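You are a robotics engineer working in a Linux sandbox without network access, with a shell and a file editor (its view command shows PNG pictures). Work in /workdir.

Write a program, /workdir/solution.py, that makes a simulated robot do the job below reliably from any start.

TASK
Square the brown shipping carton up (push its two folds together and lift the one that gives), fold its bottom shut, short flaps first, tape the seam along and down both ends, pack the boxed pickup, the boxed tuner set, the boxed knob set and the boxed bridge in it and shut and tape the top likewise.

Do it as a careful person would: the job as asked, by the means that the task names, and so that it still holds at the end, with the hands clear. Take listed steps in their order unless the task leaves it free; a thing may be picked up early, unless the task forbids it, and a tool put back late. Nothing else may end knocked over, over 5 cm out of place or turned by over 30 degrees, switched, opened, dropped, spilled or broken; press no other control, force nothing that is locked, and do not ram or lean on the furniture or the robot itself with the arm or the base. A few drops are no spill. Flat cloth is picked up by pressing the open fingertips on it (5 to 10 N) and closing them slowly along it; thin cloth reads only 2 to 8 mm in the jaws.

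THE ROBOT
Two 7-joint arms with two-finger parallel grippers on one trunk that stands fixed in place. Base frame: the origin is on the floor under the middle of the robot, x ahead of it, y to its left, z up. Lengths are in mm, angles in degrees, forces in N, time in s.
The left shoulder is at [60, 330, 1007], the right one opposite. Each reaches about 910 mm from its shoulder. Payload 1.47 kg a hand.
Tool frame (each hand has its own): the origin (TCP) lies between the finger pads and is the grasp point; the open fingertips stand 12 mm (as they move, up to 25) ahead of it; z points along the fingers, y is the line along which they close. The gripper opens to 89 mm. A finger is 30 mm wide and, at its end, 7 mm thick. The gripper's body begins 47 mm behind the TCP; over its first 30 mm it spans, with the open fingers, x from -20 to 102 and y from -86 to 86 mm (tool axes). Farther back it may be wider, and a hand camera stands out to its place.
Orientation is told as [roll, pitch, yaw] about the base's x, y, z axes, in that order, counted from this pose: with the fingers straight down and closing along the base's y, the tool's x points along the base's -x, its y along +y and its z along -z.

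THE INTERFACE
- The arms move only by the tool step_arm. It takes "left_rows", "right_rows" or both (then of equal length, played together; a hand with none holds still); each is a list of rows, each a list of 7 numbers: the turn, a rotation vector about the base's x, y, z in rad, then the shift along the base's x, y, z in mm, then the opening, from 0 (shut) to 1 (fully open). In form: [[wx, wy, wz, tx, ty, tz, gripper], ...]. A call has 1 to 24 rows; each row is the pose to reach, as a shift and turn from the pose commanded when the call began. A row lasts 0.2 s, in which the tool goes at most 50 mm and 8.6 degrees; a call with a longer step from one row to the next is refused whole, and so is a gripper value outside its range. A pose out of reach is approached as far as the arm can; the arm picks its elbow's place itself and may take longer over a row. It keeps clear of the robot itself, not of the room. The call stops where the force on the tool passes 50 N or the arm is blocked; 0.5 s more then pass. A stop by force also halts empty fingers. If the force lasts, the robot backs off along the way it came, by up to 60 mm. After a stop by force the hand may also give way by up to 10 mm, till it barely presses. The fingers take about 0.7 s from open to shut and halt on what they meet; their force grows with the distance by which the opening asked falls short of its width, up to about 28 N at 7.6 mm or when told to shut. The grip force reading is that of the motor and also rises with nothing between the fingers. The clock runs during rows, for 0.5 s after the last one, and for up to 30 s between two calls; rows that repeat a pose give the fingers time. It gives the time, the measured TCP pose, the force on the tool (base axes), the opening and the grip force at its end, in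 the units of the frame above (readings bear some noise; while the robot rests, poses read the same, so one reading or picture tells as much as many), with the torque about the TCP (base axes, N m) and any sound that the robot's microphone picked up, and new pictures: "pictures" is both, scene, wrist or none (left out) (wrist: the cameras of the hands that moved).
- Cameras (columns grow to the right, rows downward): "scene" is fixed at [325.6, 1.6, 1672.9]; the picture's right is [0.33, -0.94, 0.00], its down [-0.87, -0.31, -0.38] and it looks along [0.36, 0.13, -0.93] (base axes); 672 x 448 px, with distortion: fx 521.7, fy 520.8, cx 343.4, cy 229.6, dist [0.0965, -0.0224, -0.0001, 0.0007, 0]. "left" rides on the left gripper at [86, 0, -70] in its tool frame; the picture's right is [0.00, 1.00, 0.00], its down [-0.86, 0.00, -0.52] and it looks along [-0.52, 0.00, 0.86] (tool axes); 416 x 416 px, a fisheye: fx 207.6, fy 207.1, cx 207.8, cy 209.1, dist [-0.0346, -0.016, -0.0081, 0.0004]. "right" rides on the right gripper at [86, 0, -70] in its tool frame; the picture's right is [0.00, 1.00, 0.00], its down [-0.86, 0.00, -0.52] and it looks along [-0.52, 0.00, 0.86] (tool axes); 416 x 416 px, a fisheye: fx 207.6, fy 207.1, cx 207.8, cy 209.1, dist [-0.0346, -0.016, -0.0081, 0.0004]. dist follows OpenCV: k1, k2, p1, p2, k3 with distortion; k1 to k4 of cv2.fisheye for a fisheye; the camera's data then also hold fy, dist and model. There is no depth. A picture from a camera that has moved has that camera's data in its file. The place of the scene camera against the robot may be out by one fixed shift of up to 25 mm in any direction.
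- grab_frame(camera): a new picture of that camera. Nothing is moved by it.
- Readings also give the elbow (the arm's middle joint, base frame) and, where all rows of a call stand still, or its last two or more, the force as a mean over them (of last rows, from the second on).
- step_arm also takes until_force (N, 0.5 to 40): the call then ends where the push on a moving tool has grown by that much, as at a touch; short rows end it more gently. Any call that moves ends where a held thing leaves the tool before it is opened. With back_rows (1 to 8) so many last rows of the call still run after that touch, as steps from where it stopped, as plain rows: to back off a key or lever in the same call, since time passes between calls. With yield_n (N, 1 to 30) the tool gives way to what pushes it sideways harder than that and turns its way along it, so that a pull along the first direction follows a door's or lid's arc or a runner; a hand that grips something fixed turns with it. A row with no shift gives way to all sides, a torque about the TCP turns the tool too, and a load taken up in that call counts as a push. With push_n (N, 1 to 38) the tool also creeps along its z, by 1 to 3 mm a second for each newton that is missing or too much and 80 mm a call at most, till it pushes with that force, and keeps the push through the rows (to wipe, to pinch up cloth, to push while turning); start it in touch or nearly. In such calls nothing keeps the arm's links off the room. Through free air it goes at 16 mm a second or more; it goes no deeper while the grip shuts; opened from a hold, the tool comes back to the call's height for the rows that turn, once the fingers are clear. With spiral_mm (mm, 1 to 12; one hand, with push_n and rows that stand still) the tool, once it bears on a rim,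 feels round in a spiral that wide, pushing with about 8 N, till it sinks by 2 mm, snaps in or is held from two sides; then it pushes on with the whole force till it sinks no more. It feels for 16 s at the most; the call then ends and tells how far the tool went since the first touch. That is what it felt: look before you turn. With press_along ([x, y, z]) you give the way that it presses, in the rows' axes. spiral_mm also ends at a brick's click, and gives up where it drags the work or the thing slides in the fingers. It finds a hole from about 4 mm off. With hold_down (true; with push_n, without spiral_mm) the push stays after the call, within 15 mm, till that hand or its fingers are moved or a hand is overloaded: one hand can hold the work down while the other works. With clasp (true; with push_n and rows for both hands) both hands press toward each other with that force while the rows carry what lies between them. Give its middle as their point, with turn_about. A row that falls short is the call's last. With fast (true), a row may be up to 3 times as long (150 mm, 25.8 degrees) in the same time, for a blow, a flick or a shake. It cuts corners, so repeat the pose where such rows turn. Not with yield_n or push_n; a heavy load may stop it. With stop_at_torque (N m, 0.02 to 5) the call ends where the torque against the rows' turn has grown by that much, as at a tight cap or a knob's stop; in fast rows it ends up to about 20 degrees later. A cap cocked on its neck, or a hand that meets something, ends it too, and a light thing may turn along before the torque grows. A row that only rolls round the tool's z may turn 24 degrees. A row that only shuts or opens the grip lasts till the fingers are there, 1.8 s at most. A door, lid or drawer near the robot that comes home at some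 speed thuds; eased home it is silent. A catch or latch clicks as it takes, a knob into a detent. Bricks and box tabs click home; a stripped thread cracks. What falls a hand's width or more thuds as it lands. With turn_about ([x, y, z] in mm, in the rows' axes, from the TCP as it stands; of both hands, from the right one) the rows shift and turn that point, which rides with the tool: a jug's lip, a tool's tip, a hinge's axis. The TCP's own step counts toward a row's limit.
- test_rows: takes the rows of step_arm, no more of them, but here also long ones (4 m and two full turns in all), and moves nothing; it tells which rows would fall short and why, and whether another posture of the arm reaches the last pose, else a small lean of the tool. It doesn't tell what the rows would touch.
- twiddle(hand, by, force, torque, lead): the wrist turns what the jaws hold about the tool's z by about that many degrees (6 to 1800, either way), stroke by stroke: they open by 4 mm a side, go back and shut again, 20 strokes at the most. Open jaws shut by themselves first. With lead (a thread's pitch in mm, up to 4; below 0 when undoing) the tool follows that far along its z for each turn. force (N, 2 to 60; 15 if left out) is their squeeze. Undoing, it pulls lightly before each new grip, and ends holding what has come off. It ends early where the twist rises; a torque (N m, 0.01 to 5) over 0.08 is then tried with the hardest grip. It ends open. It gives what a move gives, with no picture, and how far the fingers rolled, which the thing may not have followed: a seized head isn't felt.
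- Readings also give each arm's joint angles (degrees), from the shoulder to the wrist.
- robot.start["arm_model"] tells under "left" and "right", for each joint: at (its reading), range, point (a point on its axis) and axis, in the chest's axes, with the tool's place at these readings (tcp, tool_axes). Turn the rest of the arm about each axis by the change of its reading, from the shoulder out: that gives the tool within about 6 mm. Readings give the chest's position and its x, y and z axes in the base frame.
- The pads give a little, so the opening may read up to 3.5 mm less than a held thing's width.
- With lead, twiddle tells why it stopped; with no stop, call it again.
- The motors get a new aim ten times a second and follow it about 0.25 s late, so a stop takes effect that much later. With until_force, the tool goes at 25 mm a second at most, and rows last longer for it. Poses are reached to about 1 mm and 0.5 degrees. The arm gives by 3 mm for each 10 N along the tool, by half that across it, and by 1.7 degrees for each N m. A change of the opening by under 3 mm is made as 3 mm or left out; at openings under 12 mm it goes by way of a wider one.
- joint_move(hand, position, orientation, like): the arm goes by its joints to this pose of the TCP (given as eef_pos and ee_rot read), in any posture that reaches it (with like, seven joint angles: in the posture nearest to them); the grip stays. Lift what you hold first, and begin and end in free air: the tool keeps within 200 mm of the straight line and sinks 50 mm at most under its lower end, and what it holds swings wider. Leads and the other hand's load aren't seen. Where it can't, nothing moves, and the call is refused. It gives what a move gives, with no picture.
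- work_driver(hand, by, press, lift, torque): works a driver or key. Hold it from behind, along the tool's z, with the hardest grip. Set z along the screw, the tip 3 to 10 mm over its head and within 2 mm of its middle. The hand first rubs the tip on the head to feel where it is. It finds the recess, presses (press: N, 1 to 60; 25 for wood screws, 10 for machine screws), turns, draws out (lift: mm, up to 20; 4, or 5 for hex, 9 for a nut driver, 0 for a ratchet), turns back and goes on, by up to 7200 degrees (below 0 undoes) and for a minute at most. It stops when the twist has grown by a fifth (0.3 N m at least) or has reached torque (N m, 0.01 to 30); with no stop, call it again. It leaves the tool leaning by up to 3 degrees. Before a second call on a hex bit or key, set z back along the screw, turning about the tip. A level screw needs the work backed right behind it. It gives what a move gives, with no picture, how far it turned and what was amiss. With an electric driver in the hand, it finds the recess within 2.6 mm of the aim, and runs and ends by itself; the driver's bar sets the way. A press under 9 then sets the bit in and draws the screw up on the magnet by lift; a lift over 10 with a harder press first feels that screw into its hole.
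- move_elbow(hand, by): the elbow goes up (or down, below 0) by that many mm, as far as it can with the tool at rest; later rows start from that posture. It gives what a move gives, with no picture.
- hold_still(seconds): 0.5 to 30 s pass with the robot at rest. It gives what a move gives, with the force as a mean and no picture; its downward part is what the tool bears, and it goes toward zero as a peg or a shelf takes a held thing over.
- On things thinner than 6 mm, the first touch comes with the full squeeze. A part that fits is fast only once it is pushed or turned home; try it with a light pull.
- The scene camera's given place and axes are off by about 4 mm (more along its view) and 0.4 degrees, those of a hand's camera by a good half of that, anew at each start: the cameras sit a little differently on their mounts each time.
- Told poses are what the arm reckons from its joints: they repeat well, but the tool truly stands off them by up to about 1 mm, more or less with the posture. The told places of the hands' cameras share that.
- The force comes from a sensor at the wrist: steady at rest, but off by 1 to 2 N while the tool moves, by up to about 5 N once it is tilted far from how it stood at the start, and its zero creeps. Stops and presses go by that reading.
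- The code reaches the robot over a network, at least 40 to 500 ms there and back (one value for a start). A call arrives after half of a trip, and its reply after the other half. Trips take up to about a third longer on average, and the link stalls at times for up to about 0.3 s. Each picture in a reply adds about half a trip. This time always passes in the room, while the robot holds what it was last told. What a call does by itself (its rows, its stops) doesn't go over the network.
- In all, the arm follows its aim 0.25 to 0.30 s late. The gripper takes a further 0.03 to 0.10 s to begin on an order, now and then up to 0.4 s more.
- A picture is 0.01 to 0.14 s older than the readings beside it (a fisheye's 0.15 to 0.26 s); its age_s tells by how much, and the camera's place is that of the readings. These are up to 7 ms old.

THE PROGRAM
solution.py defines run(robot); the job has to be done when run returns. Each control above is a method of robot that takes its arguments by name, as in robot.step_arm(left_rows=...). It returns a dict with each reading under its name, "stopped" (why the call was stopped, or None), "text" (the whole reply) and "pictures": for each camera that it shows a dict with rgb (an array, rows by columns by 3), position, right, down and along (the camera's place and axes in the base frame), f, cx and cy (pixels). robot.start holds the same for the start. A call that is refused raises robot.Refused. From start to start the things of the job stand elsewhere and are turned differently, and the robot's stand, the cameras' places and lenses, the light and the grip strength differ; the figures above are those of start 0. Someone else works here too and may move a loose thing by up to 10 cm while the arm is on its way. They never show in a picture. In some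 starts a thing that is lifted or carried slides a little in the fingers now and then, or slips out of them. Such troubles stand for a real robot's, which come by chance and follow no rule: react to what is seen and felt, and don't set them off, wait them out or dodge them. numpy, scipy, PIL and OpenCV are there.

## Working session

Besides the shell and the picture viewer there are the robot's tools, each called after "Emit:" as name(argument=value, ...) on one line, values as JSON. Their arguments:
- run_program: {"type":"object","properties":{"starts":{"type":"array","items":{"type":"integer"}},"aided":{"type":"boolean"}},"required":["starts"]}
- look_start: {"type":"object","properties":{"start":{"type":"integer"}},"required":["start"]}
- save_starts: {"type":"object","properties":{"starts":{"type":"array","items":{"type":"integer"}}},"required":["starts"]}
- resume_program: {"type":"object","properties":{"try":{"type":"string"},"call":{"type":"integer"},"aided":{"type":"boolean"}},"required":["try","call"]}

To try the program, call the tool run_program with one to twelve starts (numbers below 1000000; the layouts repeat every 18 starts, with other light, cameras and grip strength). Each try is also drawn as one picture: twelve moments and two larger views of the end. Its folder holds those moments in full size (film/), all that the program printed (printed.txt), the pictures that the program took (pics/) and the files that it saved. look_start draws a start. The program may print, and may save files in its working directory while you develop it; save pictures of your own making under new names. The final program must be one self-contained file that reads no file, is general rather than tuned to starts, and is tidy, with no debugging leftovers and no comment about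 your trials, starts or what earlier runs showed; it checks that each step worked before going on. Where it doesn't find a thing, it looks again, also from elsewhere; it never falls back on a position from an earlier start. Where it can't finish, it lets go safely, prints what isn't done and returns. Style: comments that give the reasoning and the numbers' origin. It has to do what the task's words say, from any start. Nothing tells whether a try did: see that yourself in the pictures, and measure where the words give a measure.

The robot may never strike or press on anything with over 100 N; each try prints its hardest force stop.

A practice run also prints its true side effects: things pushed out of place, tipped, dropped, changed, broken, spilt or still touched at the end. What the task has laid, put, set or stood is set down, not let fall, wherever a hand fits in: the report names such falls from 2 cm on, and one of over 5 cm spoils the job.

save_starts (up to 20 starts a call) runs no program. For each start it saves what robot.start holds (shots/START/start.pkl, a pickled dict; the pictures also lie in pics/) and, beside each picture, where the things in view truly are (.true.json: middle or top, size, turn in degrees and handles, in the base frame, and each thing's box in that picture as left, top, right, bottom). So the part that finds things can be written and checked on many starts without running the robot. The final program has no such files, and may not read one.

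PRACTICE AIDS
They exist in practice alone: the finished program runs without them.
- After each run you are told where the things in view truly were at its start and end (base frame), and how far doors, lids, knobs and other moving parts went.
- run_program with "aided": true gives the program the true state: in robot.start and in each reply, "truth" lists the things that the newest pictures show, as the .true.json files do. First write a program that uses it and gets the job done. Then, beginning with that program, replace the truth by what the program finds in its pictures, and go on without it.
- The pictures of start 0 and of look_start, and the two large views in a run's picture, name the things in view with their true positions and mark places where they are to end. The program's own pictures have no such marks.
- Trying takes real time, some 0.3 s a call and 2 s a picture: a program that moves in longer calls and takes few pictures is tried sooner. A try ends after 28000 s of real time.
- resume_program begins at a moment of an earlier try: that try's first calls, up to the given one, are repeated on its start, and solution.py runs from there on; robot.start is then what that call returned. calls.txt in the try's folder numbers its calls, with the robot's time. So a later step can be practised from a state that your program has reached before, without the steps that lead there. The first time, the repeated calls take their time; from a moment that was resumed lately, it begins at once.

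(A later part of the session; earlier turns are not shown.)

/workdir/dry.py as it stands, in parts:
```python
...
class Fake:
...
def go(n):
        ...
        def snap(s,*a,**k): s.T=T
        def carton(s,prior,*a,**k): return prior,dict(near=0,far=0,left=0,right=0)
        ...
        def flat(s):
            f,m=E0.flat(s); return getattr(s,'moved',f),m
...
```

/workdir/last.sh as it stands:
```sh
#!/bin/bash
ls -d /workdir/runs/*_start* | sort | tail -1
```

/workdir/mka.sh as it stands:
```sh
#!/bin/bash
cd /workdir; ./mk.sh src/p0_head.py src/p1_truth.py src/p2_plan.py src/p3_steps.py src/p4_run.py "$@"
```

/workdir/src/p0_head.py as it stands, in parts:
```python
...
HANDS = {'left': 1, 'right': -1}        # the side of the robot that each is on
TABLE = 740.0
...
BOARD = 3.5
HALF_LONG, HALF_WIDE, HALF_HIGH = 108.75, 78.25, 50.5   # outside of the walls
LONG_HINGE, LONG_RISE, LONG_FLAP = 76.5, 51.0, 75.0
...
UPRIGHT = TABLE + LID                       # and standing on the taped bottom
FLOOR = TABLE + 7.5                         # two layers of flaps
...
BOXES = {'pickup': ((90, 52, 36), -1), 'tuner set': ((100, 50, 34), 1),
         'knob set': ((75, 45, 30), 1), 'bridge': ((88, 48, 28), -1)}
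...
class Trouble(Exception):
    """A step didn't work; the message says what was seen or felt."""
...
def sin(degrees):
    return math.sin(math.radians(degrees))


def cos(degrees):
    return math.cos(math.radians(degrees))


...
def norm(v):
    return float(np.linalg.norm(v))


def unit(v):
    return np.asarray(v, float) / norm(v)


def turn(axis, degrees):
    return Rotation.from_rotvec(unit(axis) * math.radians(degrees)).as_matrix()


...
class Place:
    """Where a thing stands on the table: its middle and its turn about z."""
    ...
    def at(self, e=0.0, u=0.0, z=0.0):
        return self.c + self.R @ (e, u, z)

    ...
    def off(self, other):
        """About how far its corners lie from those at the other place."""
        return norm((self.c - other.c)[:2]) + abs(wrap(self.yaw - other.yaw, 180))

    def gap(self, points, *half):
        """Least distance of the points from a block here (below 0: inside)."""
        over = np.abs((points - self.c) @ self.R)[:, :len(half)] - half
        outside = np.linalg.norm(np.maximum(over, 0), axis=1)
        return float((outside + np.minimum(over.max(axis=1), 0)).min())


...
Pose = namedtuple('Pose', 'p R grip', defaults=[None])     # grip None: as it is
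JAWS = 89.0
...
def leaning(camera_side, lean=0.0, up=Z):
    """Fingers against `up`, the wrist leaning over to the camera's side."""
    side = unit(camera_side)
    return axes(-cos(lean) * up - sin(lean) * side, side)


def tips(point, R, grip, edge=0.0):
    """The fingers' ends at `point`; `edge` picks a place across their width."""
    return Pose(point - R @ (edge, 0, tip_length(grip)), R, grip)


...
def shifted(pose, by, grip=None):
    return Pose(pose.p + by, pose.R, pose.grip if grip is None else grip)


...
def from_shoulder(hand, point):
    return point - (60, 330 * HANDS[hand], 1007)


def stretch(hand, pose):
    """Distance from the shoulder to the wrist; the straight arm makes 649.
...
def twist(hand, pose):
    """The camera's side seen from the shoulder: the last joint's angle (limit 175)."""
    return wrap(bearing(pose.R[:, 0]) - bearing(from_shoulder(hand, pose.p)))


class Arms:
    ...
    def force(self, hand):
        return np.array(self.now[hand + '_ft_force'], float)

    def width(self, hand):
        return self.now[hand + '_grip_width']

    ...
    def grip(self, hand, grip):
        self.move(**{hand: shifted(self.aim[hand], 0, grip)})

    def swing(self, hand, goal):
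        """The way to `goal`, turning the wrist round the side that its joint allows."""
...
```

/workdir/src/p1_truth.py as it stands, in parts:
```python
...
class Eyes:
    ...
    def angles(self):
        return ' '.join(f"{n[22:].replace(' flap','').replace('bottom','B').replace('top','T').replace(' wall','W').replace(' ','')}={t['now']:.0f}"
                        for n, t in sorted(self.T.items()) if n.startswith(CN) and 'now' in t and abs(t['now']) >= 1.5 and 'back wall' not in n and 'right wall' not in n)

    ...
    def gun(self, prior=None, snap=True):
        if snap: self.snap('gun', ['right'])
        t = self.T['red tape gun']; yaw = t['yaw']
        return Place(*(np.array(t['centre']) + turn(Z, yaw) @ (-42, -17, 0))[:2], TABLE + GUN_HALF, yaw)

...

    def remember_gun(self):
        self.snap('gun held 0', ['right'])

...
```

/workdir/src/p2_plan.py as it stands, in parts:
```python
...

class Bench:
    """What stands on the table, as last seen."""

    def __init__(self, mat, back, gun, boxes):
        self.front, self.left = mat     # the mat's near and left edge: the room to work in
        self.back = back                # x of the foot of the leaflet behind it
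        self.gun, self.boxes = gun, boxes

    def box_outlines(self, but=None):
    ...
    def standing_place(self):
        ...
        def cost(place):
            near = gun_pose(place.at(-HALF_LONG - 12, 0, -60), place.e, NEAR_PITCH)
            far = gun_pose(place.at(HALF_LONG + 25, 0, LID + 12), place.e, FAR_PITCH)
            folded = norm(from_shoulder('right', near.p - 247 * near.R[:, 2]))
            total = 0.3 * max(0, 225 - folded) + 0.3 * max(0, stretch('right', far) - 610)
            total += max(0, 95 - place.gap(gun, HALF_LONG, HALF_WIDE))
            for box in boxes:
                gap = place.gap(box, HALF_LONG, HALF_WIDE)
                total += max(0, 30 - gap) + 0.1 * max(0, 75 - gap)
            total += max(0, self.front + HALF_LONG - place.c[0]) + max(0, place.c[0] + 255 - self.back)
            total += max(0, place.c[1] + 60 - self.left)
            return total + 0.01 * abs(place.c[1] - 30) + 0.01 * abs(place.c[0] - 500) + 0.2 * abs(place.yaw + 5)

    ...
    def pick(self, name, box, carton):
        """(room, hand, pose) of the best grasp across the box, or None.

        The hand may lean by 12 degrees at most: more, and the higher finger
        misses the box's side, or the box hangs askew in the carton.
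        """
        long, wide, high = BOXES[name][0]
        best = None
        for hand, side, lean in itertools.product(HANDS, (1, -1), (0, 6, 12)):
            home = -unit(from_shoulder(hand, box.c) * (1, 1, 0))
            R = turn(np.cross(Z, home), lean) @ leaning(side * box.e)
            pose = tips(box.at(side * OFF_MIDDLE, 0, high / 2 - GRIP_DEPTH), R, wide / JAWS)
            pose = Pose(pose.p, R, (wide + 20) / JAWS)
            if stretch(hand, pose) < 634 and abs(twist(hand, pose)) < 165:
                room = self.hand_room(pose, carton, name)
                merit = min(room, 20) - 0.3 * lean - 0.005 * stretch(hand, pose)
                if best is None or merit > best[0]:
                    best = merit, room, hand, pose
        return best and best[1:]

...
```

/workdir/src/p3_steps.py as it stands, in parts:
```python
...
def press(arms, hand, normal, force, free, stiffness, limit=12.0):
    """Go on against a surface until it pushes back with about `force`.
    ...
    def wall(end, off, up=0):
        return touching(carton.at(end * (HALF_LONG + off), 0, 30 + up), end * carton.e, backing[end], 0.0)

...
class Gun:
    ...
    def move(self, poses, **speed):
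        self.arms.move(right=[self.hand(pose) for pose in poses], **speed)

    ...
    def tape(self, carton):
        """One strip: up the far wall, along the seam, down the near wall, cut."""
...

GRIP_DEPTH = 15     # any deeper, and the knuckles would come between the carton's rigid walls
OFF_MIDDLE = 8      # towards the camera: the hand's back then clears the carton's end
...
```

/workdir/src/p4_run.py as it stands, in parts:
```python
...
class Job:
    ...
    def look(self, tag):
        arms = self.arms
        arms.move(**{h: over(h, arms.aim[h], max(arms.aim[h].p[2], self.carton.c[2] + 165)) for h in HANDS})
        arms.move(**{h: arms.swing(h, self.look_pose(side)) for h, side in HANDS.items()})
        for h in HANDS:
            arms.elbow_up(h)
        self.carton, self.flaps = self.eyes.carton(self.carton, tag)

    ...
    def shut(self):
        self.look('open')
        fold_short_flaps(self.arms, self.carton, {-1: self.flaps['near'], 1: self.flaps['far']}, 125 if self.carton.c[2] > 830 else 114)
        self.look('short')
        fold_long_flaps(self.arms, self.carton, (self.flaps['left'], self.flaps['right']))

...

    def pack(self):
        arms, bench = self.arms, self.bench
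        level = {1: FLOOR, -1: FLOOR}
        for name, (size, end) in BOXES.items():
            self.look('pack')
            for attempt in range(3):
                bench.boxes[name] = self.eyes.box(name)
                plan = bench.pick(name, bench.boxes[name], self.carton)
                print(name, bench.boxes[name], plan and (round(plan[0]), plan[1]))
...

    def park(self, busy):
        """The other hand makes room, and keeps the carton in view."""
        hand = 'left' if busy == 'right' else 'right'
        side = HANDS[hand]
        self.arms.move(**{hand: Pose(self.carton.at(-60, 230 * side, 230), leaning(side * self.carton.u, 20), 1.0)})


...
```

Emit:
resume_program(try="035_start13", call=116, aided=true)

```text
start 13: the program ran to its end; ended at 293 s after 47 calls; force stops 0; side effects: order pickup is still touched; picture: runs/036_start13/film.png
truly, at the start (base frame, mm): boxed pickup middle [668.0, 209.0, 758.0], turned -90.0 degrees; brown shipping carton inside top [437.0, 99.0, 818.0], turned -95.0 degrees; boxed tuner set middle [670.0, 69.0, 757.0], turned -102.0 degrees; boxed knob set middle [658.0, -58.0, 755.0], turned 115.0 degrees; boxed bridge middle [736.0, -169.0, 754.0], turned 46.0 degrees; brown shipping carton left wall middle [484.0, 125.0, 748.0], turned to 2.0 degrees (shut 90.0, open 0.0); brown shipping carton left bottom flap middle [400.0, 133.0, 748.0], turned to 0.0 degrees (shut 90.0, open 0.0); brown shipping carton left top flap middle [569.0, 118.0, 748.0], turned to 0.0 degrees (shut 90.0, open 0.0); brown shipping carton back wall middle [469.0, -54.0, 751.0], turned to 178.0 degrees (shut 90.0, open 0.0); brown shipping carton front bottom flap middle [393.0, 103.0, 742.0],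 turned to 0.0 degrees (shut 90.0, open 0.0); brown shipping carton back bottom flap middle [381.0, -47.0, 751.0], turned to 0.0 degrees (shut 90.0, open 0.0); wound copper coil middle [605.0, 400.0, 746.0], turned -90.0 degrees; brown shipping carton front top flap middle [570.0, 88.0, 742.0], turned to 0.0 degrees (shut 90.0, open 0.0); brown shipping carton back top flap middle [558.0, -61.0, 751.0], turned to 0.0 degrees (shut 90.0, open 0.0); red tape gun middle [544.0, -301.0, 769.0], turned -1.0 degrees; flat ceramic magnet middle [655.0, 400.0, 743.0], turned -90.0 degrees
truly, at the end (base frame, mm): brown shipping carton middle [453.0, 156.0, 792.0], turned -5.0 degrees; boxed pickup middle [406.0, 83.0, 913.0], turned 175.0 degrees; brown shipping carton inside top [446.0, 79.0, 748.0], turned -5.0 degrees; boxed tuner set middle [670.0, 69.0, 757.0], turned -102.0 degrees; boxed knob set middle [658.0, -58.0, 755.0], turned 115.0 degrees; boxed bridge middle [736.0, -169.0, 754.0], turned 46.0 degrees; brown shipping carton left top flap middle [343.0, 89.0, 877.0], turned to 0.0 degrees (shut 90.0, open 0.0); brown shipping carton front top flap middle [453.0, 156.0, 881.0], turned to -0.9 degrees (shut 90.0, open 0.0); brown shipping carton back top flap middle [445.0, 1.0, 881.0], turned to -1.4 degrees (shut 90.0, open 0.0); brown shipping carton right top flap middle [555.0, 69.0, 877.0], turned to 1.3 degrees (shut 90.0, open 0.0); brown shipping carton left wall middle [343.0, 89.0, 792.0], turned to 87.5 degrees (shut 90.0, open 0.0); brown shipping carton back wall middle [445.0, 2.0, 792.0], turned to 92.5 degrees (shut 90.0, open 0.0); brown shipping carton left bottom flap middle [381.0, 87.0, 746.0], turned to 89.8 degrees (shut 90.0, open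 0.0); brown shipping carton front bottom flap middle [450.0, 117.0, 742.0], turned to 90.1 degrees (shut 90.0, open 0.0); brown shipping carton right wall middle [556.0, 69.0, 792.0], turned to 87.5 degrees (shut 90.0, open 0.0); brown shipping carton back bottom flap middle [449.0, 40.0, 742.0], turned to 90.1 degrees (shut 90.0, open 0.0)
truly, parts that move: brown shipping carton left wall turns from 90 (shut) to 0 (open) degrees: 2 at the start, 2 to 135 on the way, 87.5 at the end; brown shipping carton left bottom flap turns from 90 (shut) to 0 (open) degrees: 0 at the start, 0 to 124.6 on the way, 89.8 at the end; brown shipping carton left top flap turns from 90 (shut) to 0 (open) degrees: 0 at the start, 0 to 0 on the way, 0 at the end; brown shipping carton back wall turns from 90 (shut) to 0 (open) degrees: 178 at the start, 45 to 178 on the way, 92.5 at the end; brown shipping carton front bottom flap turns from 90 (shut) to 0 (open) degrees: 0 at the start, -0.1 to 90.3 on the way, 90.1 at the end; brown shipping carton back bottom flap turns from 90 (shut) to 0 (open) degrees: 0 at the start, -0.2 to 90.2 on the way, 90.1 at the end; brown shipping carton front top flap turns from 90 (shut) to 0 (open) degrees: 0 at the start, -0.9 to 3.8 on the way, -0.9 at the end; brown shipping carton back top flap turns from 90 (shut) to 0 (open) degrees: 0 at the start, -1.9 to 1.1 on the way, -1.4 at the end
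51.5 [404.1  83.3 999.4]
  CARTON  (450, 79) turned -5 z 792.0 tilt 90 backB=90 frontB=90 leftB=90 leftW=88
{'name': 'boxed pickup', 'centre': [396.0, 84.0, 974.0], 'size': [90.0, 52.0, 36.0], 'yaw': 175.0, 'tilt': 0, 'foot_top_z': [956.0, 992.0]}
skew 0 F [-0.2  0.3 -1.3]
   ask 53 51.8 1.6 [ 0.5 -0.1  0.3]
   ask 57 54.4 0.1 [ 0.1 -0.6 -0.2]
   ask 61 54.4 0.0 [ 0.1  0.  -0.2]
   shut 51.5 13.5 [-0.1 -0.4  0.1]
   up [ 0.   0.1 -1.4]
skew 15 F [ 0.1  0.1 -1.5]
   ask 53 52.9 0.1 [0.2 0.2 0.3]
   ask 57 56.9 0.0 [0.3 0.1 0.2]
   ask 61 58.0 0.2 [ 0.2  0.  -0.1]
   shut 51.5 13.4 [0.1 0.  0.2]
   up [ 0.1  0.  -1.5]
skew 20 F [ 0.3 -0.1 -0.3]
   ask 53 53.3 0.0 [0.1 0.  0.3]
   ask 57 57.2 0.0 [-0.2  0.   0.2]
   ask 61 61.2 0.0 [ 0.   0.2 -0.1]
   shut 51.5 13.6 [-0.8  0.5  2.4]
   up [ 0.2  0.3 -1.8]
skew 25 F [ 0.3  0.2 -0.6]
   ask 53 53.3 0.1 [-0.2  0.1 -0.1]
   ask 57 57.2 0.0 [-0.1  0.2  0. ]
   ask 61 61.2 0.0 [ 0.   0.  -0.2]
   shut 51.5 12.9 [0.2 0.  0.2]
   up [ 0.1  0.4 -1.6]
skew 0 F [ 0.   0.2 -1.7]
   ask 53 51.8 1.9 [ 0.3  0.4 -0.1]
   ask 57 54.4 0.1 [ 0.   0.  -0.3]
   ask 61 54.4 0.1 [ 0.1 -0.3 -0.5]
   shut 51.5 13.8 [0.2 0.  0.1]
   up [ 0.1  0.1 -2. ]
   ask 53 51.8 1.1 [0.  0.4 0. ]
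   up 8 [-0.1  0.5 -1.5]
   up 20 [ 0.4  0.  -1.9]
   up 60 [ 0.5  0.  -1.8]
   up 100 [ 0.   0.3 -2.1]
   up 150 [ 0.3  0.1 -2.1]
  CARTON  (450, 79) turned -5 z 792.0 tilt 90 backB=90 frontB=90 leftB=90 leftW=88 rightB=90
{'name': 'boxed pickup', 'centre': [406.0, 83.0, 914.0], 'size': [90.0, 52.0, 36.0], 'yaw': 175.0, 'tilt': 2, 'foot_top_z': [894.0, 933.0]}
```

```bash
cd /workdir
python3 - <<'E'
import re
s=open('src/p3_steps.py').read()
i=s.index('GRIP_DEPTH = 15'); 
new='''GRIP_DEPTH = 15     # the knuckles of a hand that sets a box on the floor are then level with the hinges
HAND_BACK = 60      # a box's end sticks out this far behind the fingers, just beyond the hand's back
INSIDE_LONG = HALF_LONG - BOARD
CARRY_HEIGHT = 1000.0


def slide_box(arms, hand, first, last):
    """Press on a box's top and take it along."""
    free = arms.force(hand)
    arms.move(mm=5, **{hand: shifted(first, -2 * Z)})
    press(arms, hand, Z, 6, free, 2.2)
    arms.move(mm=12, **{hand: shifted(arms.aim[hand], last.p - first.p)})
    arms.move(**{hand: [shifted(last, 20 * Z), over(hand, last)]})


def over(hand, pose, height=CARRY_HEIGHT):
    """High above a pose, drawn towards the shoulder as far as the reach needs."""
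    home = -unit(from_shoulder(hand, pose.p) * (1, 1, 0))
    high = shifted(pose, (height - pose.p[2]) * Z)
    while stretch(hand, high) > 632:
        high = shifted(high, 5 * home)
    return high


def grasp_box(arms, hand, name, grasp):
    wide = BOXES[name][0][1]
    if arms.move(mm=5, until=5, **{hand: grasp}):
        raise Trouble('the fingers came down on the ' + name)
    arms.grip(hand, (wide - 4) / JAWS)
    if arms.now[hand + '_grip_force'] < 8 or abs(arms.width(hand) - wide) > 3:
        arms.grip(hand, grasp.grip)
        raise Trouble('the jaws did not find the ' + name)
    arms.holding[hand] = name
    lifted = Pose(grasp.p, grasp.R)
    arms.move(mm=25, **{hand: [shifted(lifted, 60 * Z), over(hand, lifted)]})


def stack_pose(carton, name, level, gap, back=HAND_BACK):
    """The hand's pose that sets a box on `level`, `gap` from its end wall.

    The camera is over the carton's middle. Between the rigid walls the knuckles
    let the jaws open to 54 mm, and to 57 with the hand 14 degrees askew, which
    the 52 mm pickup needs to come free.
    """
    (long, wide, high), end = BOXES[name]
    skew = 14 if wide > 51 else 0
    point = carton.at(end * (INSIDE_LONG - gap - back * cos(skew) - wide / 2 * sin(skew)))
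    point[2] = level + high - GRIP_DEPTH
    R = leaning(turn(Z, skew) @ (-end * carton.e))
    return Pose(tips(point, R, wide / JAWS).p, R)


def entry_pose(seat, level):
    """Over the seat, with the box 12 mm above the open flaps."""
    return shifted(seat, (UPRIGHT + LONG_RISE + LONG_FLAP + 12 - level) * Z)


def set_box(arms, hand, name, carton, level, back):
    """Lower the box until it is borne, and let go."""
    wide = BOXES[name][0][1]
    clear = stack_pose(carton, name, level, 14, back)
    # The two lower boxes leave 10 mm between them only if each lies against its end
    # wall. So each is moved up to the wall, which at worst pushes the carton a little.
    seat = stack_pose(carton, name, level, -2 if level < FLOOR + 10 else 5, back)
    arms.move(mm=20, **{hand: entry_pose(clear, level)})
    if not arms.move(mm=8, until=6, **{hand: shifted(clear, max(FLOOR + 50 - level, 15) * Z)}):
        arms.move(mm=5, **{hand: shifted(seat, max(FLOOR + 46 - level, 12) * Z)})
        arms.move(mm=5, until=6, **{hand: shifted(seat, -12 * Z)})
    short = arms.pose(hand).p[2] - seat.p[2]
    if short > 14:
        arms.move(mm=15, **{hand: entry_pose(arms.aim[hand], level + short)})
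        raise Trouble('the %s met something %.0f mm over its place' % (name, short))
    arms.holding[hand] = None
    arms.grip(hand, (wide + 3.3) / JAWS)
    arms.move(mm=8, **{hand: shifted(arms.aim[hand], 24 * Z)})
    # Once the fingers are over the box they shut, which draws the knuckles in from the flaps.
    arms.grip(hand, 0.3)
    if arms.width(hand) > wide - 5:
        arms.holding[hand] = name
        raise Trouble('the %s came up with the fingers' % name)
    arms.move(mm=20, **{hand: [shifted(arms.aim[hand], 14 * -BOXES[name][1] * carton.e + 20 * Z), over(hand, clear)]})
'''
s=s[:i]+new
open('src/p3_steps.py','w').write(s)
s=open('src/p2_plan.py').read()
s=s.replace("box.at(side * OFF_MIDDLE, 0,","box.at(side * off_middle(name), 0,")
s=s.replace("""            if stretch(hand, pose) < 634 and abs(twist(hand, pose)) < 165:
""","""            if stretch(hand, pose) < 634 and abs(twist(hand, pose)) < 165 and packing_stretch(hand, carton) < 638:
""")
s=s.replace('''class Bench:''','''def off_middle(name):
    """How far from its middle a box is held, so that its end leads the hand to the wall."""
    return HAND_BACK - BOXES[name][0][0] / 2


def packing_stretch(hand, carton):
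    """The most that packing asks of an arm: a box above the flaps at the far end."""
    return stretch(hand, entry_pose(stack_pose(carton, 'tuner set', FLOOR, 14), FLOOR))


class Bench:''')
s=s.replace("""            total += max(0, 95 - place.gap(gun""","""            total += sum(0.5 * max(0, packing_stretch(hand, place) - 622) for hand in HANDS)
            total += max(0, 95 - place.gap(gun""")
open('src/p2_plan.py','w').write(s)
s=open('src/p4_run.py').read()
i=s.index('    def pack(self):'); j=s.index('    def park(')
s=s[:i]+'''    def fetch(self, name):
        """Find the box, grasp it and lift it; tells the hand."""
        arms, bench = self.arms, self.bench
        hand = None
        for attempt in range(7):
            box = bench.boxes[name] = self.eyes.box(name)
            plan = bench.pick(name, box, self.carton)
            print(name, box, plan and (round(plan[0]), plan[1]))
            pull = None if plan and plan[0] > 4 else bench.pull(name, self.carton)
            if not pull and not (plan and plan[0] > 0):
                raise Trouble('no way to grasp the ' + name)
            hand, pose = pull[:2] if pull else plan[1:]
            self.park(hand)
            arms.move(**{hand: arms.swing(hand, over(hand, pose)) + [over(hand, pose, TABLE + 150)]})
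            try:
                if self.eyes.box(name, hands=[hand]).off(box) > 6:
                    raise Trouble('moved')
                arms.move(**{hand: shifted(pose, 30 * Z)})
                if self.eyes.box(name, hands=[hand]).off(box) > 6:
                    raise Trouble('moved')
                if pull:
                    print('  pull', pull[0], pull[1].p.round(), pull[2].p.round())
                    slide_box(arms, *pull)
                    self.eyes.box(name, hands=[hand])
                    continue
                grasp_box(arms, hand, name, pose)
                del bench.boxes[name]
                return hand
            except Trouble as t:
                print('  retry', t)
                arms.holding[hand] = None
                arms.move(**{hand: over(hand, shifted(arms.aim[hand], 0, 0.8))})
                self.eyes.box(name, hands=[hand])
        raise Trouble('could not fetch ' + name)

    def stow(self, hand, name):
        arms = self.arms
        size, end = BOXES[name]
        seat = stack_pose(self.carton, name, self.level[end], 14)
        arms.move(**{hand: arms.swing(hand, over(hand, seat))})
        self.carton, _ = self.eyes.carton(self.carton, 'carry', [hand])
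        set_box(arms, hand, name, self.carton, self.level[end], self.eyes.held_box(hand, name))
        self.carton, _ = self.eyes.carton(self.carton, 'packed ' + name, [hand])
        t = self.eyes.T['boxed ' + name]
        print('  ', name, ((t['centre'] - self.carton.c) @ self.carton.R).round(), t['yaw'], t['tilt'])
        self.level[end] += size[2]

    def pack(self):
        self.level = {1: FLOOR, -1: FLOOR}
        self.look('pack')
        for name in BOXES:
            self.stow(self.fetch(name), name)

'''+s[j:]
s=s.replace("""        self.arms.move(**{hand: Pose(self.carton.at(-60, 230 * side, 230), leaning(side * self.carton.u, 20), 1.0)})""",
"""        pose = Pose(self.carton.at(-60, 230 * side, 230), leaning(side * self.carton.u, 20), 1.0)
        if norm(pose.p - self.arms.aim[hand].p) > 30:
            self.arms.move(**{hand: self.arms.swing(hand, pose)})""")
open('src/p4_run.py','w').write(s)
s=open('src/p1_truth.py').read()
s=s.replace('''    def remember_gun(self):''','''    def held_box(self, hand, name):
        t = self.T['boxed ' + name]; p, R = self.arms.pose(hand)[:2]
        C = R.T @ (np.array(t['centre']) - p)
        print('  HELD', name, C.round(1), t['tilt'])
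        return BOXES[name][0][0] / 2 - C[0]

    def remember_gun(self):''')
open('src/p1_truth.py','w').write(s)
E
cat > src/i2.py <<'E'


def run(robot):
    job = Job(robot); arms = job.arms; eyes = job.eyes
    arms.sent['left'] = arms.aim['left'] = shifted(arms.aim['left'], 0, 48 / JAWS)
    arms.holding['left'] = 'pickup'
    job.carton = job.site = Place(450, 80, UPRIGHT, -5)
    eyes.snap('x', scene=True)
    job.bench = Bench((340, 225), 785, eyes.gun(snap=False), {n: eyes.box(n) for n in BOXES if n != 'pickup'})
    job.level = {1: FLOOR, -1: FLOOR}
    try:
        job.stow('left', 'pickup')
        for name in list(BOXES)[1:]:
            job.stow(job.fetch(name), name)
        job.shut(); job.tape()
    except Trouble as t:
        print('TROUBLE', t, job.arms.now['time'])
        job.eyes.snap('trouble', scene=True); print(job.eyes.angles())
E
./mka.sh && cat dry.py | head -80
```

```text
built
"""kinematic dry run of solution.py with nominal eyes"""
import sys, importlib.util, numpy as np, math, os
import ik, lay
from scipy.spatial.transform import Rotation as Rot
spec=importlib.util.spec_from_file_location('sol','solution.py'); S=importlib.util.module_from_spec(spec); spec.loader.exec_module(S)
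H=('left','right'); D=np.diag([-1.,1,-1])
def track(h,q,p,R):
    for k in range(12):
        p0,R0,P,W,J=ik.jac(h,q); e=np.r_[(p-p0)/1000,ik.rv(R@R0.T)]
        if np.abs(e).max()<2e-4: break
        dq=J.T@np.linalg.solve(J@J.T+1e-4*np.eye(6),e); dq*=min(1,.06/np.abs(dq).max()); q=np.clip(q+dq,np.maximum(ik.LO,[-9,-9,-9,.4,-9,-9,-9]),ik.HI)
    return q
class Fake:
    class Refused(Exception): pass
    def __init__(s):
        s.q={'left':np.radians([73.8,-21.9,-61.1,114.5,-19.6,77.2,-160.9]),'right':np.radians([46.2,-15.1,-8.1,115.7,-2.1,79.2,-141.1])}
        s.cmd={h:ik.fk(h,s.q[h])[:2] for h in H}; s.g={h:1 for h in H}; s.t=0; s.start=s.o(); s.worst={}; s.calls=0
    def o(s):
        o=dict(time=s.t,stopped=None,text='heard: rip snap',heard='rip snap')
        for h in H:
            p,R=s.cmd[h]
            o.update({h+'_eef_pos':p,h+'_ee_rot':Rot.from_matrix(R@D).as_euler('xyz',degrees=True),h+'_ft_force':[0,0,0],h+'_grip_width':max(22,89*s.g[h]),h+'_grip_force':20,h+'_joint angles':np.degrees(s.q[h])})
        return o
    def where(s):
        f=sys._getframe(2)
        while f.f_code.co_name in ('move','both','grip','through','_restore','_send','_logged','<lambda>','rise'): f=f.f_back
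        return f'{f.f_code.co_name}:{f.f_lineno}'
    def step_arm(s,until_force=None,**kw):
        w=s.where(); s.calls+=1; c0=dict(s.cmd); n=len(next(iter(kw.values())))
        for i in range(n):
            for h in H:
                if h+'_rows' not in kw: continue
                r=kw[h+'_rows'][i]; p,R=c0[h][0]+r[3:6],Rot.from_rotvec(r[:3]).as_matrix()@c0[h][1]
                assert np.linalg.norm(p-s.cmd[h][0])<=50 and np.degrees(np.linalg.norm(ik.rv(R@s.cmd[h][1].T)))<8.6 and 0<=r[6]<=1,(w,r)
                st=S.stretch(h,S.Pose(p,R))
                if st>636: s.worst[(w,h[0],'stretch')]=max(s.worst.get((w,h[0],'stretch'),(0,)),(round(st),))
                q=track(h,s.q[h],p,R); err=np.linalg.norm(ik.fk(h,q)[0]-p); jump=np.degrees(np.abs(q-s.q[h]).max())
                Q=np.degrees(q); m=np.minimum(Q-np.degrees(ik.LO),np.degrees(ik.HI)-Q); m[3]=min(m[3],Q[3]-25)
                if m.min()<6 or err>1 or jump>25:
                    k=(w,h[0]); v=(round(m.min()),f'j{m.argmin()+1}',round(err),round(jump),Q.round().astype(int).tolist())
                    if k not in s.worst or v<s.worst[k]: s.worst[k]=v
                if os.environ.get('V','~') in w: print(w,h[0],p.round(),Q.round(),round(st),round(err))
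                s.q[h]=q; s.cmd[h]=p,R; s.g[h]=r[6]
            if i%2==0:
                P=[S.hand_outline(S.Pose(*s.cmd[h],s.g[h])) for h in H]; d=np.linalg.norm(P[0][:,None]-P[1],axis=2).min()
                if d<16: s.worst[(w,'hands')]=min(s.worst.get((w,'hands'),(99,)),(round(d),))
        s.t+=.5+.2*n
        return s.o()
    def joint_move(s,hand,position,orientation,like):
        p,R=np.array(position),Rot.from_euler('xyz',orientation,degrees=True).as_matrix()@D
        s.q[hand]=ik.track(hand,np.radians(like),[(p,R)],n=6); s.cmd[hand]=p,R; s.t+=2
        return s.o()
    def grab_frame(s,camera): return dict(pictures={camera:dict(position=[0,0,0])})
def go(n):
    T=lay.layout(n)
    import json; extra=json.load(open('extra.json')).get(str(n),{}) if os.path.exists('extra.json') else {}
    T={**extra,**T}
    if 'wound copper coil' not in T or 'red tape gun' not in T or any('boxed '+k not in T for k in S.BOXES): print(n,'incomplete'); return
    class E(S.Eyes):
        def snap(s,*a,**k): s.T=T
        def carton(s,prior,*a,**k): return prior,dict(near=0,far=0,left=0,right=0)
        def gun_seat(s): return S.Pose(2*S.Z,np.eye(3))
        def flat(s):
            f,m=E0.flat(s); return getattr(s,'moved',f),m
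    E0=S.Eyes; S.Eyes=E; S.press=lambda *a,**k:0.
    sf,sb=S.slide_flat,S.slide_box
    def slide_flat(arms,flat,goal): sf(arms,flat,goal); E.moved=goal
    def slide_box(arms,hand,a,b):
        sb(arms,hand,a,b); k=min(S.BOXES,key=lambda k:np.linalg.norm(np.array(T['boxed '+k]['centre'])-a.p)); T['boxed '+k]['centre']=np.array(T['boxed '+k]['centre'])+b.p-a.p
    S.slide_flat,S.slide_box=slide_flat,slide_box
    r=Fake(); print('#### start',n)
    S.print=lambda *a:(None if a[0] in('==','  ') else print('   ',*a))
    S.run(r); S.Eyes=E0; S.slide_flat,S.slide_box=sf,sb
    print('    time',round(r.t),'calls',r.calls)
    for k,v in r.worst.items(): print('    !',*k,*v)
if __name__=='__main__':
    os.makedirs('tmp/dry',exist_ok=True)
    S.Arms._send=S._send
    for n in map(int,sys.argv[1:]): go(n)
```

```bash
cd /workdir && python3 - <<'E'
s=open('dry.py').read()
s=s.replace("max(22,89*s.g[h])","max(22,89*s.g[h]+3*(40<89*s.g[h]<48.1))")
s=s.replace("        def flat(s):","        def held_box(s,*a): return 60\n        def flat(s):")
s=s.replace("(None if a[0] in('==','  ')","(None if a[0] in('==','  ') or a[0] in S.BOXES")
open('dry.py','w').write(s)
E
time python3 dry.py $(seq 0 17) 2>&1 | cut -c1-170 | grep -v "^    flat.*->"
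```

```text
#### start 0
    flat (555, 45) turned 0 site (550, 20) turned -5
      pull left [816. 187. 802.] [801. 213. 802.]
      pull right [814. -77. 794.] [758. -98. 794.]
    time 439 calls 208
    ! quarter_turn:627 r 30 j5 0 28 [29, -1, 2, 136, 145, 11, -30]
    ! turn_over:699 r 41 j4 0 25 [23, 2, 3, 140, 86, 19, 33]
    ! look:1032 r 44 j4 0 31 [25, -6, 1, 137, 57, 16, 61]
1 incomplete
#### start 2
    flat (467, -172) turned -2 site (530, -80) turned 0
      pull right [ 742. -336.  797.] [ 713. -326.  797.]
    time 456 calls 209
    ! quarter_turn:627 l 47 j5 0 31 [37, 3, 3, 131, 128, 8, -10]
    ! hold_shut:794 l 0 j7 0 4 [18, -1, 27, 133, 1, 2, 175]
    ! hold_shut:796 l 0 j7 0 2 [41, 20, 5, 137, 5, -22, 175]
    ! tape:904 l 0 j7 0 4 [38, 15, 7, 139, 4, -19, 175]
    ! turn_over:699 l 46 j4 0 28 [30, 6, 2, 135, 92, 17, 28]
    ! look:1032 l 47 j4 0 32 [33, -2, 1, 134, 73, 12, 46]
#### start 3
    flat (393, 84) turned -12 site (400, 120) turned -5
      pull left [619. 247. 802.] [634. 273. 802.]
    TROUBLE no way to grasp the tuner set 229.20000000000005
    
    time 229 calls 104
#### start 4
    flat (478, 58) turned 3 site (500, 30) turned -5
    time 446 calls 204
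    ! quarter_turn:627 r 39 j4 0 35 [62, -8, -22, 142, 111, 3, 14]
    ! turn_over:699 r 34 j4 0 27 [55, -5, -26, 147, 78, 18, 46]
    ! look:1032 r 36 j4 0 28 [46, -14, -17, 145, 48, 14, 72]
    ! fold_short_flaps:742 r 45 j4 0 28 [-2, 15, 74, 136, -77, 60, 130]
5 incomplete
#### start 6
    flat (463, -94) turned 6 site (520, -50) turned 0
    TROUBLE no way to grasp the tuner set 224.30000000000007
    leftW=2
    time 224 calls 103
    ! square_up:686 l 42 j4 0 26 [39, 1, 4, 139, 115, 7, 17]
    ! quarter_turn:627 l 38 j4 2 41 [54, -7, -11, 143, 78, 5, 54]
    ! turn_over:699 l 42 j4 0 26 [21, 4, 9, 139, 109, 17, 6]
    ! look:1032 l 44 j4 0 30 [20, -6, 9, 137, 65, 18, 52]
#### start 7
    flat (547, -151) turned -19 site (500, 30) turned -5
      pull left [777.  -1. 803.] [767.  59. 803.]
      pull right [ 777. -264.  796.] [ 720. -243.  796.]
    time 455 calls 212
    ! quarter_turn:627 r 38 j4 0 29 [37, -8, 3, 143, 108, 6, 18]
    ! turn_over:699 r 35 j4 0 26 [30, -4, -1, 146, 80, 20, 45]
    ! look:1032 r 37 j4 0 26 [27, -13, 2, 144, 56, 17, 66]
8 incomplete
#### start 9
    flat (475, -50) turned -13 site (500, 30) turned -5
    time 422 calls 195
    ! quarter_turn:627 r 30 j4 0 33 [32, -15, 2, 151, 83, 8, 48]
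    ! turn_over:699 r 35 j4 0 26 [33, -4, -4, 146, 80, 20, 45]
    ! look:1032 r 37 j4 0 26 [30, -13, -1, 144, 55, 17, 67]
    ! grasp_box:962 l stretch 637
#### start 10
    flat (496, -76) turned 9 site (480, 50) turned -5
    time 437 calls 199
    ! turn_over:699 r 34 j4 0 30 [39, -3, -3, 147, 97, 14, 32]
    ! fold_short_flaps:742 r 44 j4 0 27 [-36, -19, 106, 137, -46, 36, 115]
#### start 11
    flat (512, -86) turned -3 site (530, -50) turned 0
      pull right [752. -44. 798.] [737. -70. 798.]
    time 447 calls 209
    ! quarter_turn:627 l 45 j4 0 27 [7, -1, 29, 136, 122, 11, -6]
    ! turn_over:699 l 43 j4 0 28 [1, 4, 28, 138, 89, 18, 27]
    ! look:1032 l 45 j4 0 27 [3, -5, 26, 136, 75, 17, 41]
12 incomplete
#### start 13
    flat (475, 20) turned -5 site (450, 80) turned -5
    time 433 calls 198
    ! turn_over:699 r 33 j4 0 27 [47, -5, -7, 148, 82, 15, 53]
14 incomplete
15 incomplete
#### start 16
    flat (580, -177) turned 1 site (550, -70) turned -5
      pull left [788. -25. 803.] [743.  53. 803.]
    time 448 calls 207
    ! slide_flat:586 l stretch 637
    ! turn_over:699 l 49 j4 0 26 [5, 10, 23, 132, 94, 18, 14]
    ! look:1032 l 52 j4 0 29 [8, 2, 22, 129, 79, 17, 30]
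    ! look:1032 r 38 j4 0 26 [13, -12, 2, 143, 80, 21, 26]
    ! stow:1114 l stretch 651
    ! stow:1114 l -2 j4 1 7 [27, 58, 10, 23, -9, 99, -24]
17 incomplete
real	0m40.247s
user	0m40.154s
sys	0m0.091s
```

```bash
cd /workdir && ./mka.sh src/i2.py
```

```text
built
```

Emit:
resume_program(try="035_start13", call=116, aided=true)

```text
start 13: the program crashed; ended at 229 s after 3 calls; force stops 0; side effects: order pickup is still touched; picture: runs/037_start13/film.png
truly, at the start (base frame, mm): boxed pickup middle [668.0, 209.0, 758.0], turned -90.0 degrees; brown shipping carton inside top [437.0, 99.0, 818.0], turned -95.0 degrees; boxed tuner set middle [670.0, 69.0, 757.0], turned -102.0 degrees; boxed knob set middle [658.0, -58.0, 755.0], turned 115.0 degrees; boxed bridge middle [736.0, -169.0, 754.0], turned 46.0 degrees; brown shipping carton left wall middle [484.0, 125.0, 748.0], turned to 2.0 degrees (shut 90.0, open 0.0); brown shipping carton left bottom flap middle [400.0, 133.0, 748.0], turned to 0.0 degrees (shut 90.0, open 0.0); brown shipping carton left top flap middle [569.0, 118.0, 748.0], turned to 0.0 degrees (shut 90.0, open 0.0); brown shipping carton back wall middle [469.0, -54.0, 751.0], turned to 178.0 degrees (shut 90.0, open 0.0); brown shipping carton front bottom flap middle [393.0, 103.0, 742.0], turned to 0.0 degrees (shut 90.0, open 0.0); brown shipping carton back bottom flap middle [381.0, -47.0, 751.0], turned to 0.0 degrees (shut 90.0, open 0.0); wound copper coil middle [605.0, 400.0, 746.0], turned -90.0 degrees; brown shipping carton front top flap middle [570.0, 88.0, 742.0], turned to 0.0 degrees (shut 90.0, open 0.0); brown shipping carton back top flap middle [558.0, -61.0, 751.0], turned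 to 0.0 degrees (shut 90.0, open 0.0); red tape gun middle [544.0, -301.0, 769.0], turned -1.0 degrees; flat ceramic magnet middle [655.0, 400.0, 743.0], turned -90.0 degrees
truly, at the end (base frame, mm): brown shipping carton middle [454.0, 156.0, 792.0], turned -5.0 degrees; boxed pickup middle [396.0, 84.0, 971.0], turned 175.0 degrees; brown shipping carton inside top [446.0, 80.0, 748.0], turned -5.0 degrees; boxed tuner set middle [670.0, 69.0, 757.0], turned -102.0 degrees; boxed knob set middle [658.0, -58.0, 755.0], turned 115.0 degrees; boxed bridge middle [736.0, -169.0, 754.0], turned 46.0 degrees; brown shipping carton left top flap middle [343.0, 89.0, 877.0], turned to 0.0 degrees (shut 90.0, open 0.0); brown shipping carton front top flap middle [453.0, 155.0, 881.0], turned to 1.4 degrees (shut 90.0, open 0.0); brown shipping carton back top flap middle [445.0, 3.0, 881.0], turned to 0.3 degrees (shut 90.0, open 0.0); brown shipping carton right top flap middle [555.0, 69.0, 877.0], turned to 1.3 degrees (shut 90.0, open 0.0); brown shipping carton left wall middle [343.0, 89.0, 792.0], turned to 87.5 degrees (shut 90.0, open 0.0); brown shipping carton back wall middle [445.0, 3.0, 792.0], turned to 92.5 degrees (shut 90.0, open 0.0); brown shipping carton left bottom flap middle [381.0, 87.0, 746.0], turned to 89.9 degrees (shut 90.0, open 0.0); brown shipping carton right wall middle [556.0, 69.0, 792.0], turned to 87.5 degrees (shut 90.0, open 0.0); brown shipping carton front bottom flap middle [450.0, 118.0, 742.0], turned to 90.3 degrees (shut 90.0, open 0.0); brown shipping carton back bottom flap middle [449.0, 41.0, 742.0], turned to 90.2 degrees (shut 90.0, open 0.0)
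truly, parts that move: brown shipping carton left wall turns from 90 (shut) to 0 (open) degrees: 2 at the start, 2 to 87.5 on the way, 87.5 at the end; brown shipping carton left bottom flap turns from 90 (shut) to 0 (open) degrees: 0 at the start, 0 to 89.9 on the way, 89.9 at the end; brown shipping carton left top flap turns from 90 (shut) to 0 (open) degrees: 0 at the start, 0 to 0 on the way, 0 at the end; brown shipping carton back wall turns from 90 (shut) to 0 (open) degrees: 178 at the start, 92.5 to 178 on the way, 92.5 at the end; brown shipping carton front bottom flap turns from 90 (shut) to 0 (open) degrees: 0 at the start, 0 to 90.3 on the way, 90.3 at the end; brown shipping carton back bottom flap turns from 90 (shut) to 0 (open) degrees: 0 at the start, 0 to 90.2 on the way, 90.2 at the end; brown shipping carton front top flap turns from 90 (shut) to 0 (open) degrees: 0 at the start, 0 to 1.4 on the way, 1.4 at the end; brown shipping carton back top flap turns from 90 (shut) to 0 (open) degrees: 0 at the start, 0 to 0.3 on the way, 0.3 at the end
Traceback (most recent call last):
  File "solution.py", line 1154, in run
    job.bench = Bench((340, 225), 785, eyes.gun(snap=False), {n: eyes.box(n) for n in BOXES if n != 'pickup'})
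                                       ~~~~~~~~^^^^^^^^^^^^
  File "solution.py", line 358, in gun
    t = self.T['red tape gun']; yaw = t['yaw']
        ~~~~~~^^^^^^^^^^^^^^^^
KeyError: 'red tape gun'
```

```bash
cd /workdir && python3 - <<'E'
s=open('src/i2.py').read()
s=s.replace("    job.bench =","    eyes.T.setdefault('red tape gun', dict(centre=[544, -301, 769], yaw=-1))\n    job.bench =")
open('src/i2.py','w').write(s)
E
./mka.sh src/i2.py
```

```text
built
```

Emit:
resume_program(try="035_start13", call=116, aided=true)

```text
start 13: the program ran to its end; ended at 495 s after 146 calls; force stops 0; side effects: none; picture: runs/038_start13/film.png
truly, at the start (base frame, mm): boxed pickup middle [668.0, 209.0, 758.0], turned -90.0 degrees; brown shipping carton inside top [437.0, 99.0, 818.0], turned -95.0 degrees; boxed tuner set middle [670.0, 69.0, 757.0], turned -102.0 degrees; boxed knob set middle [658.0, -58.0, 755.0], turned 115.0 degrees; boxed bridge middle [736.0, -169.0, 754.0], turned 46.0 degrees; brown shipping carton left wall middle [484.0, 125.0, 748.0], turned to 2.0 degrees (shut 90.0, open 0.0); brown shipping carton left bottom flap middle [400.0, 133.0, 748.0], turned to 0.0 degrees (shut 90.0, open 0.0); brown shipping carton left top flap middle [569.0, 118.0, 748.0], turned to 0.0 degrees (shut 90.0, open 0.0); brown shipping carton back wall middle [469.0, -54.0, 751.0], turned to 178.0 degrees (shut 90.0, open 0.0); brown shipping carton front bottom flap middle [393.0, 103.0, 742.0], turned to 0.0 degrees (shut 90.0, open 0.0); brown shipping carton back bottom flap middle [381.0, -47.0, 751.0], turned to 0.0 degrees (shut 90.0, open 0.0); wound copper coil middle [605.0, 400.0, 746.0], turned -90.0 degrees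; brown shipping carton front top flap middle [570.0, 88.0, 742.0], turned to 0.0 degrees (shut 90.0, open 0.0); brown shipping carton back top flap middle [558.0, -61.0, 751.0], turned to 0.0 degrees (shut 90.0, open 0.0); red tape gun middle [544.0, -301.0, 769.0], turned -1.0 degrees; flat ceramic magnet middle [655.0, 400.0, 743.0], turned -90.0 degrees
truly, at the end (base frame, mm): brown shipping carton middle [457.0, 156.0, 792.0], turned -6.0 degrees; brown shipping carton front top flap middle [453.0, 118.0, 843.0], turned to 90.0 degrees (shut 90.0, open 0.0); brown shipping carton right top flap middle [521.0, 71.0, 839.0], turned to 89.7 degrees (shut 90.0, open 0.0); brown shipping carton back top flap middle [452.0, 40.0, 843.0], turned to 90.0 degrees (shut 90.0, open 0.0); brown shipping carton left top flap middle [384.0, 88.0, 839.0], turned to 89.7 degrees (shut 90.0, open 0.0); brown shipping carton right wall middle [559.0, 69.0, 792.0], turned to 87.5 degrees (shut 90.0, open 0.0); brown shipping carton back wall middle [448.0, 2.0, 792.0], turned to 92.5 degrees (shut 90.0, open 0.0); brown shipping carton left wall middle [346.0, 90.0, 792.0], turned to 87.5 degrees (shut 90.0, open 0.0); red tape gun middle [726.0, -365.0, 768.0], turned 7.0 degrees; wound copper coil middle [605.0, 400.0, 746.0], turned -90.0 degrees; steel pole piece middle [811.0, 352.0, 756.0], turned -90.0 degrees; steel pole piece middle [811.0, 384.0, 756.0], turned -90.0 degrees; steel pole piece middle [843.0, 352.0, 756.0], turned -90.0 degrees
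truly, parts that move: brown shipping carton left wall turns from 90 (shut) to 0 (open) degrees: 2 at the start, 2 to 87.5 on the way, 87.5 at the end; brown shipping carton left bottom flap turns from 90 (shut) to 0 (open) degrees: 0 at the start, 0 to 89.9 on the way, 89.7 at the end; brown shipping carton left top flap turns from 90 (shut) to 0 (open) degrees: 0 at the start, 0 to 109.8 on the way, 89.7 at the end; brown shipping carton back wall turns from 90 (shut) to 0 (open) degrees: 178 at the start, 92.5 to 178 on the way, 92.5 at the end; brown shipping carton front bottom flap turns from 90 (shut) to 0 (open) degrees: 0 at the start, 0 to 90.3 on the way, 90.2 at the end; brown shipping carton back bottom flap turns from 90 (shut) to 0 (open) degrees: 0 at the start, 0 to 90.2 on the way, 90 at the end; brown shipping carton front top flap turns from 90 (shut) to 0 (open) degrees: 0 at the start, -1.2 to 90 on the way, 90 at the end; brown shipping carton back top flap turns from 90 (shut) to 0 (open) degrees: 0 at the start, -1.5 to 90 on the way, 90 at the end
  CARTON carry (450, 79) turned -5 z 792.0 tilt 90 backB=90 frontB=90 leftB=90 leftW=88
  HELD pickup [-8.6 -0.6 25.3] 0
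  CARTON packed pickup (448, 80) turned -5 z 792.0 tilt 90 backB=90 frontB=90 leftB=90 leftW=88
   pickup [-55.  -2. -28.] -171.0 0
tuner set (670, 69) turned -102 (30, 'left')
  retry moved
tuner set (715, 135) turned -103 (19, 'left')
  CARTON carry (448, 80) turned -5 z 792.0 tilt 90 backB=90 frontB=90 leftB=90 leftW=88 rightB=90
  HELD tuner set [-9.7  0.2 25.5] 6
  CARTON packed tuner set (451, 79) turned -6 z 792.0 tilt 90 backB=90 frontB=90 leftB=90 leftW=88 rightB=90
   tuner set [ 54.   1. -29.] 175.0 0
knob set (658, -58) turned 115 (29, 'right')
  CARTON carry (451, 79) turned -6 z 792.0 tilt 90 backB=90 frontB=90 leftB=90 leftW=88 rightB=90
  HELD knob set [-22.6  -0.   22.7] 0
  CARTON packed knob set (451, 79) turned -6 z 792.0 tilt 90 backB=90 frontB=90 leftB=90 leftW=88 rightB=90
   knob set [62. -0.  3.] 174.0 0
bridge (736, -169) turned 46 (22, 'right')
  CARTON carry (451, 79) turned -6 z 792.0 tilt 90 backB=90 frontB=90 leftB=90 leftW=88 rightB=90
  HELD bridge [-17.4   0.3  23.8] 6
  CARTON packed bridge (450, 78) turned -6 z 792.0 tilt 90 backB=90 backT=-2 frontB=90 leftB=90 leftW=88 rightB=90
   bridge [-56.  -0.   4.] 175.0 0
  CARTON open (450, 78) turned -6 z 792.0 tilt 90 backB=90 backT=-2 frontB=90 leftB=90 leftW=88 rightB=90
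  CARTON short (450, 80) turned -6 z 792.0 tilt 90 backB=90 backT=-2 frontB=90 leftB=90 leftT=58 leftW=88 rightB=90 rightT=58
  CARTON long (450, 80) turned -6 z 792.0 tilt 90 backB=90 backT=52 frontB=90 frontT=44 leftB=90 leftT=88 leftW=88 rightB=90 rightT=89
  CARTON held (450, 80) turned -6 z 792.0 tilt 90 backB=90 backT=87 frontB=90 frontT=87 leftB=90 leftT=90 leftW=88 rightB=90 rightT=90
  SEAT [2.  0.  1.8] -0.5
  SEAT [0.9 0.  1.9] -2.9
TROUBLE the gun left the right hand 495.0
backB=90 backT=90 frontB=90 frontT=90 leftB=90 leftT=90 leftW=88 rightB=90 rightT=90
```

```bash
cd /workdir && d=$(./last.sh) && cat $d/printed.txt | tail -5
```

```text
  CARTON held (450, 80) turned -6 z 792.0 tilt 90 backB=90 backT=87 frontB=90 frontT=87 leftB=90 leftT=90 leftW=88 rightB=90 rightT=90
  SEAT [2.  0.  1.8] -0.5
  SEAT [0.9 0.  1.9] -2.9
TROUBLE the gun left the right hand 495.0
backB=90 backT=90 frontB=90 frontT=90 leftB=90 leftT=90 leftW=88 rightB=90 rightT=90
```

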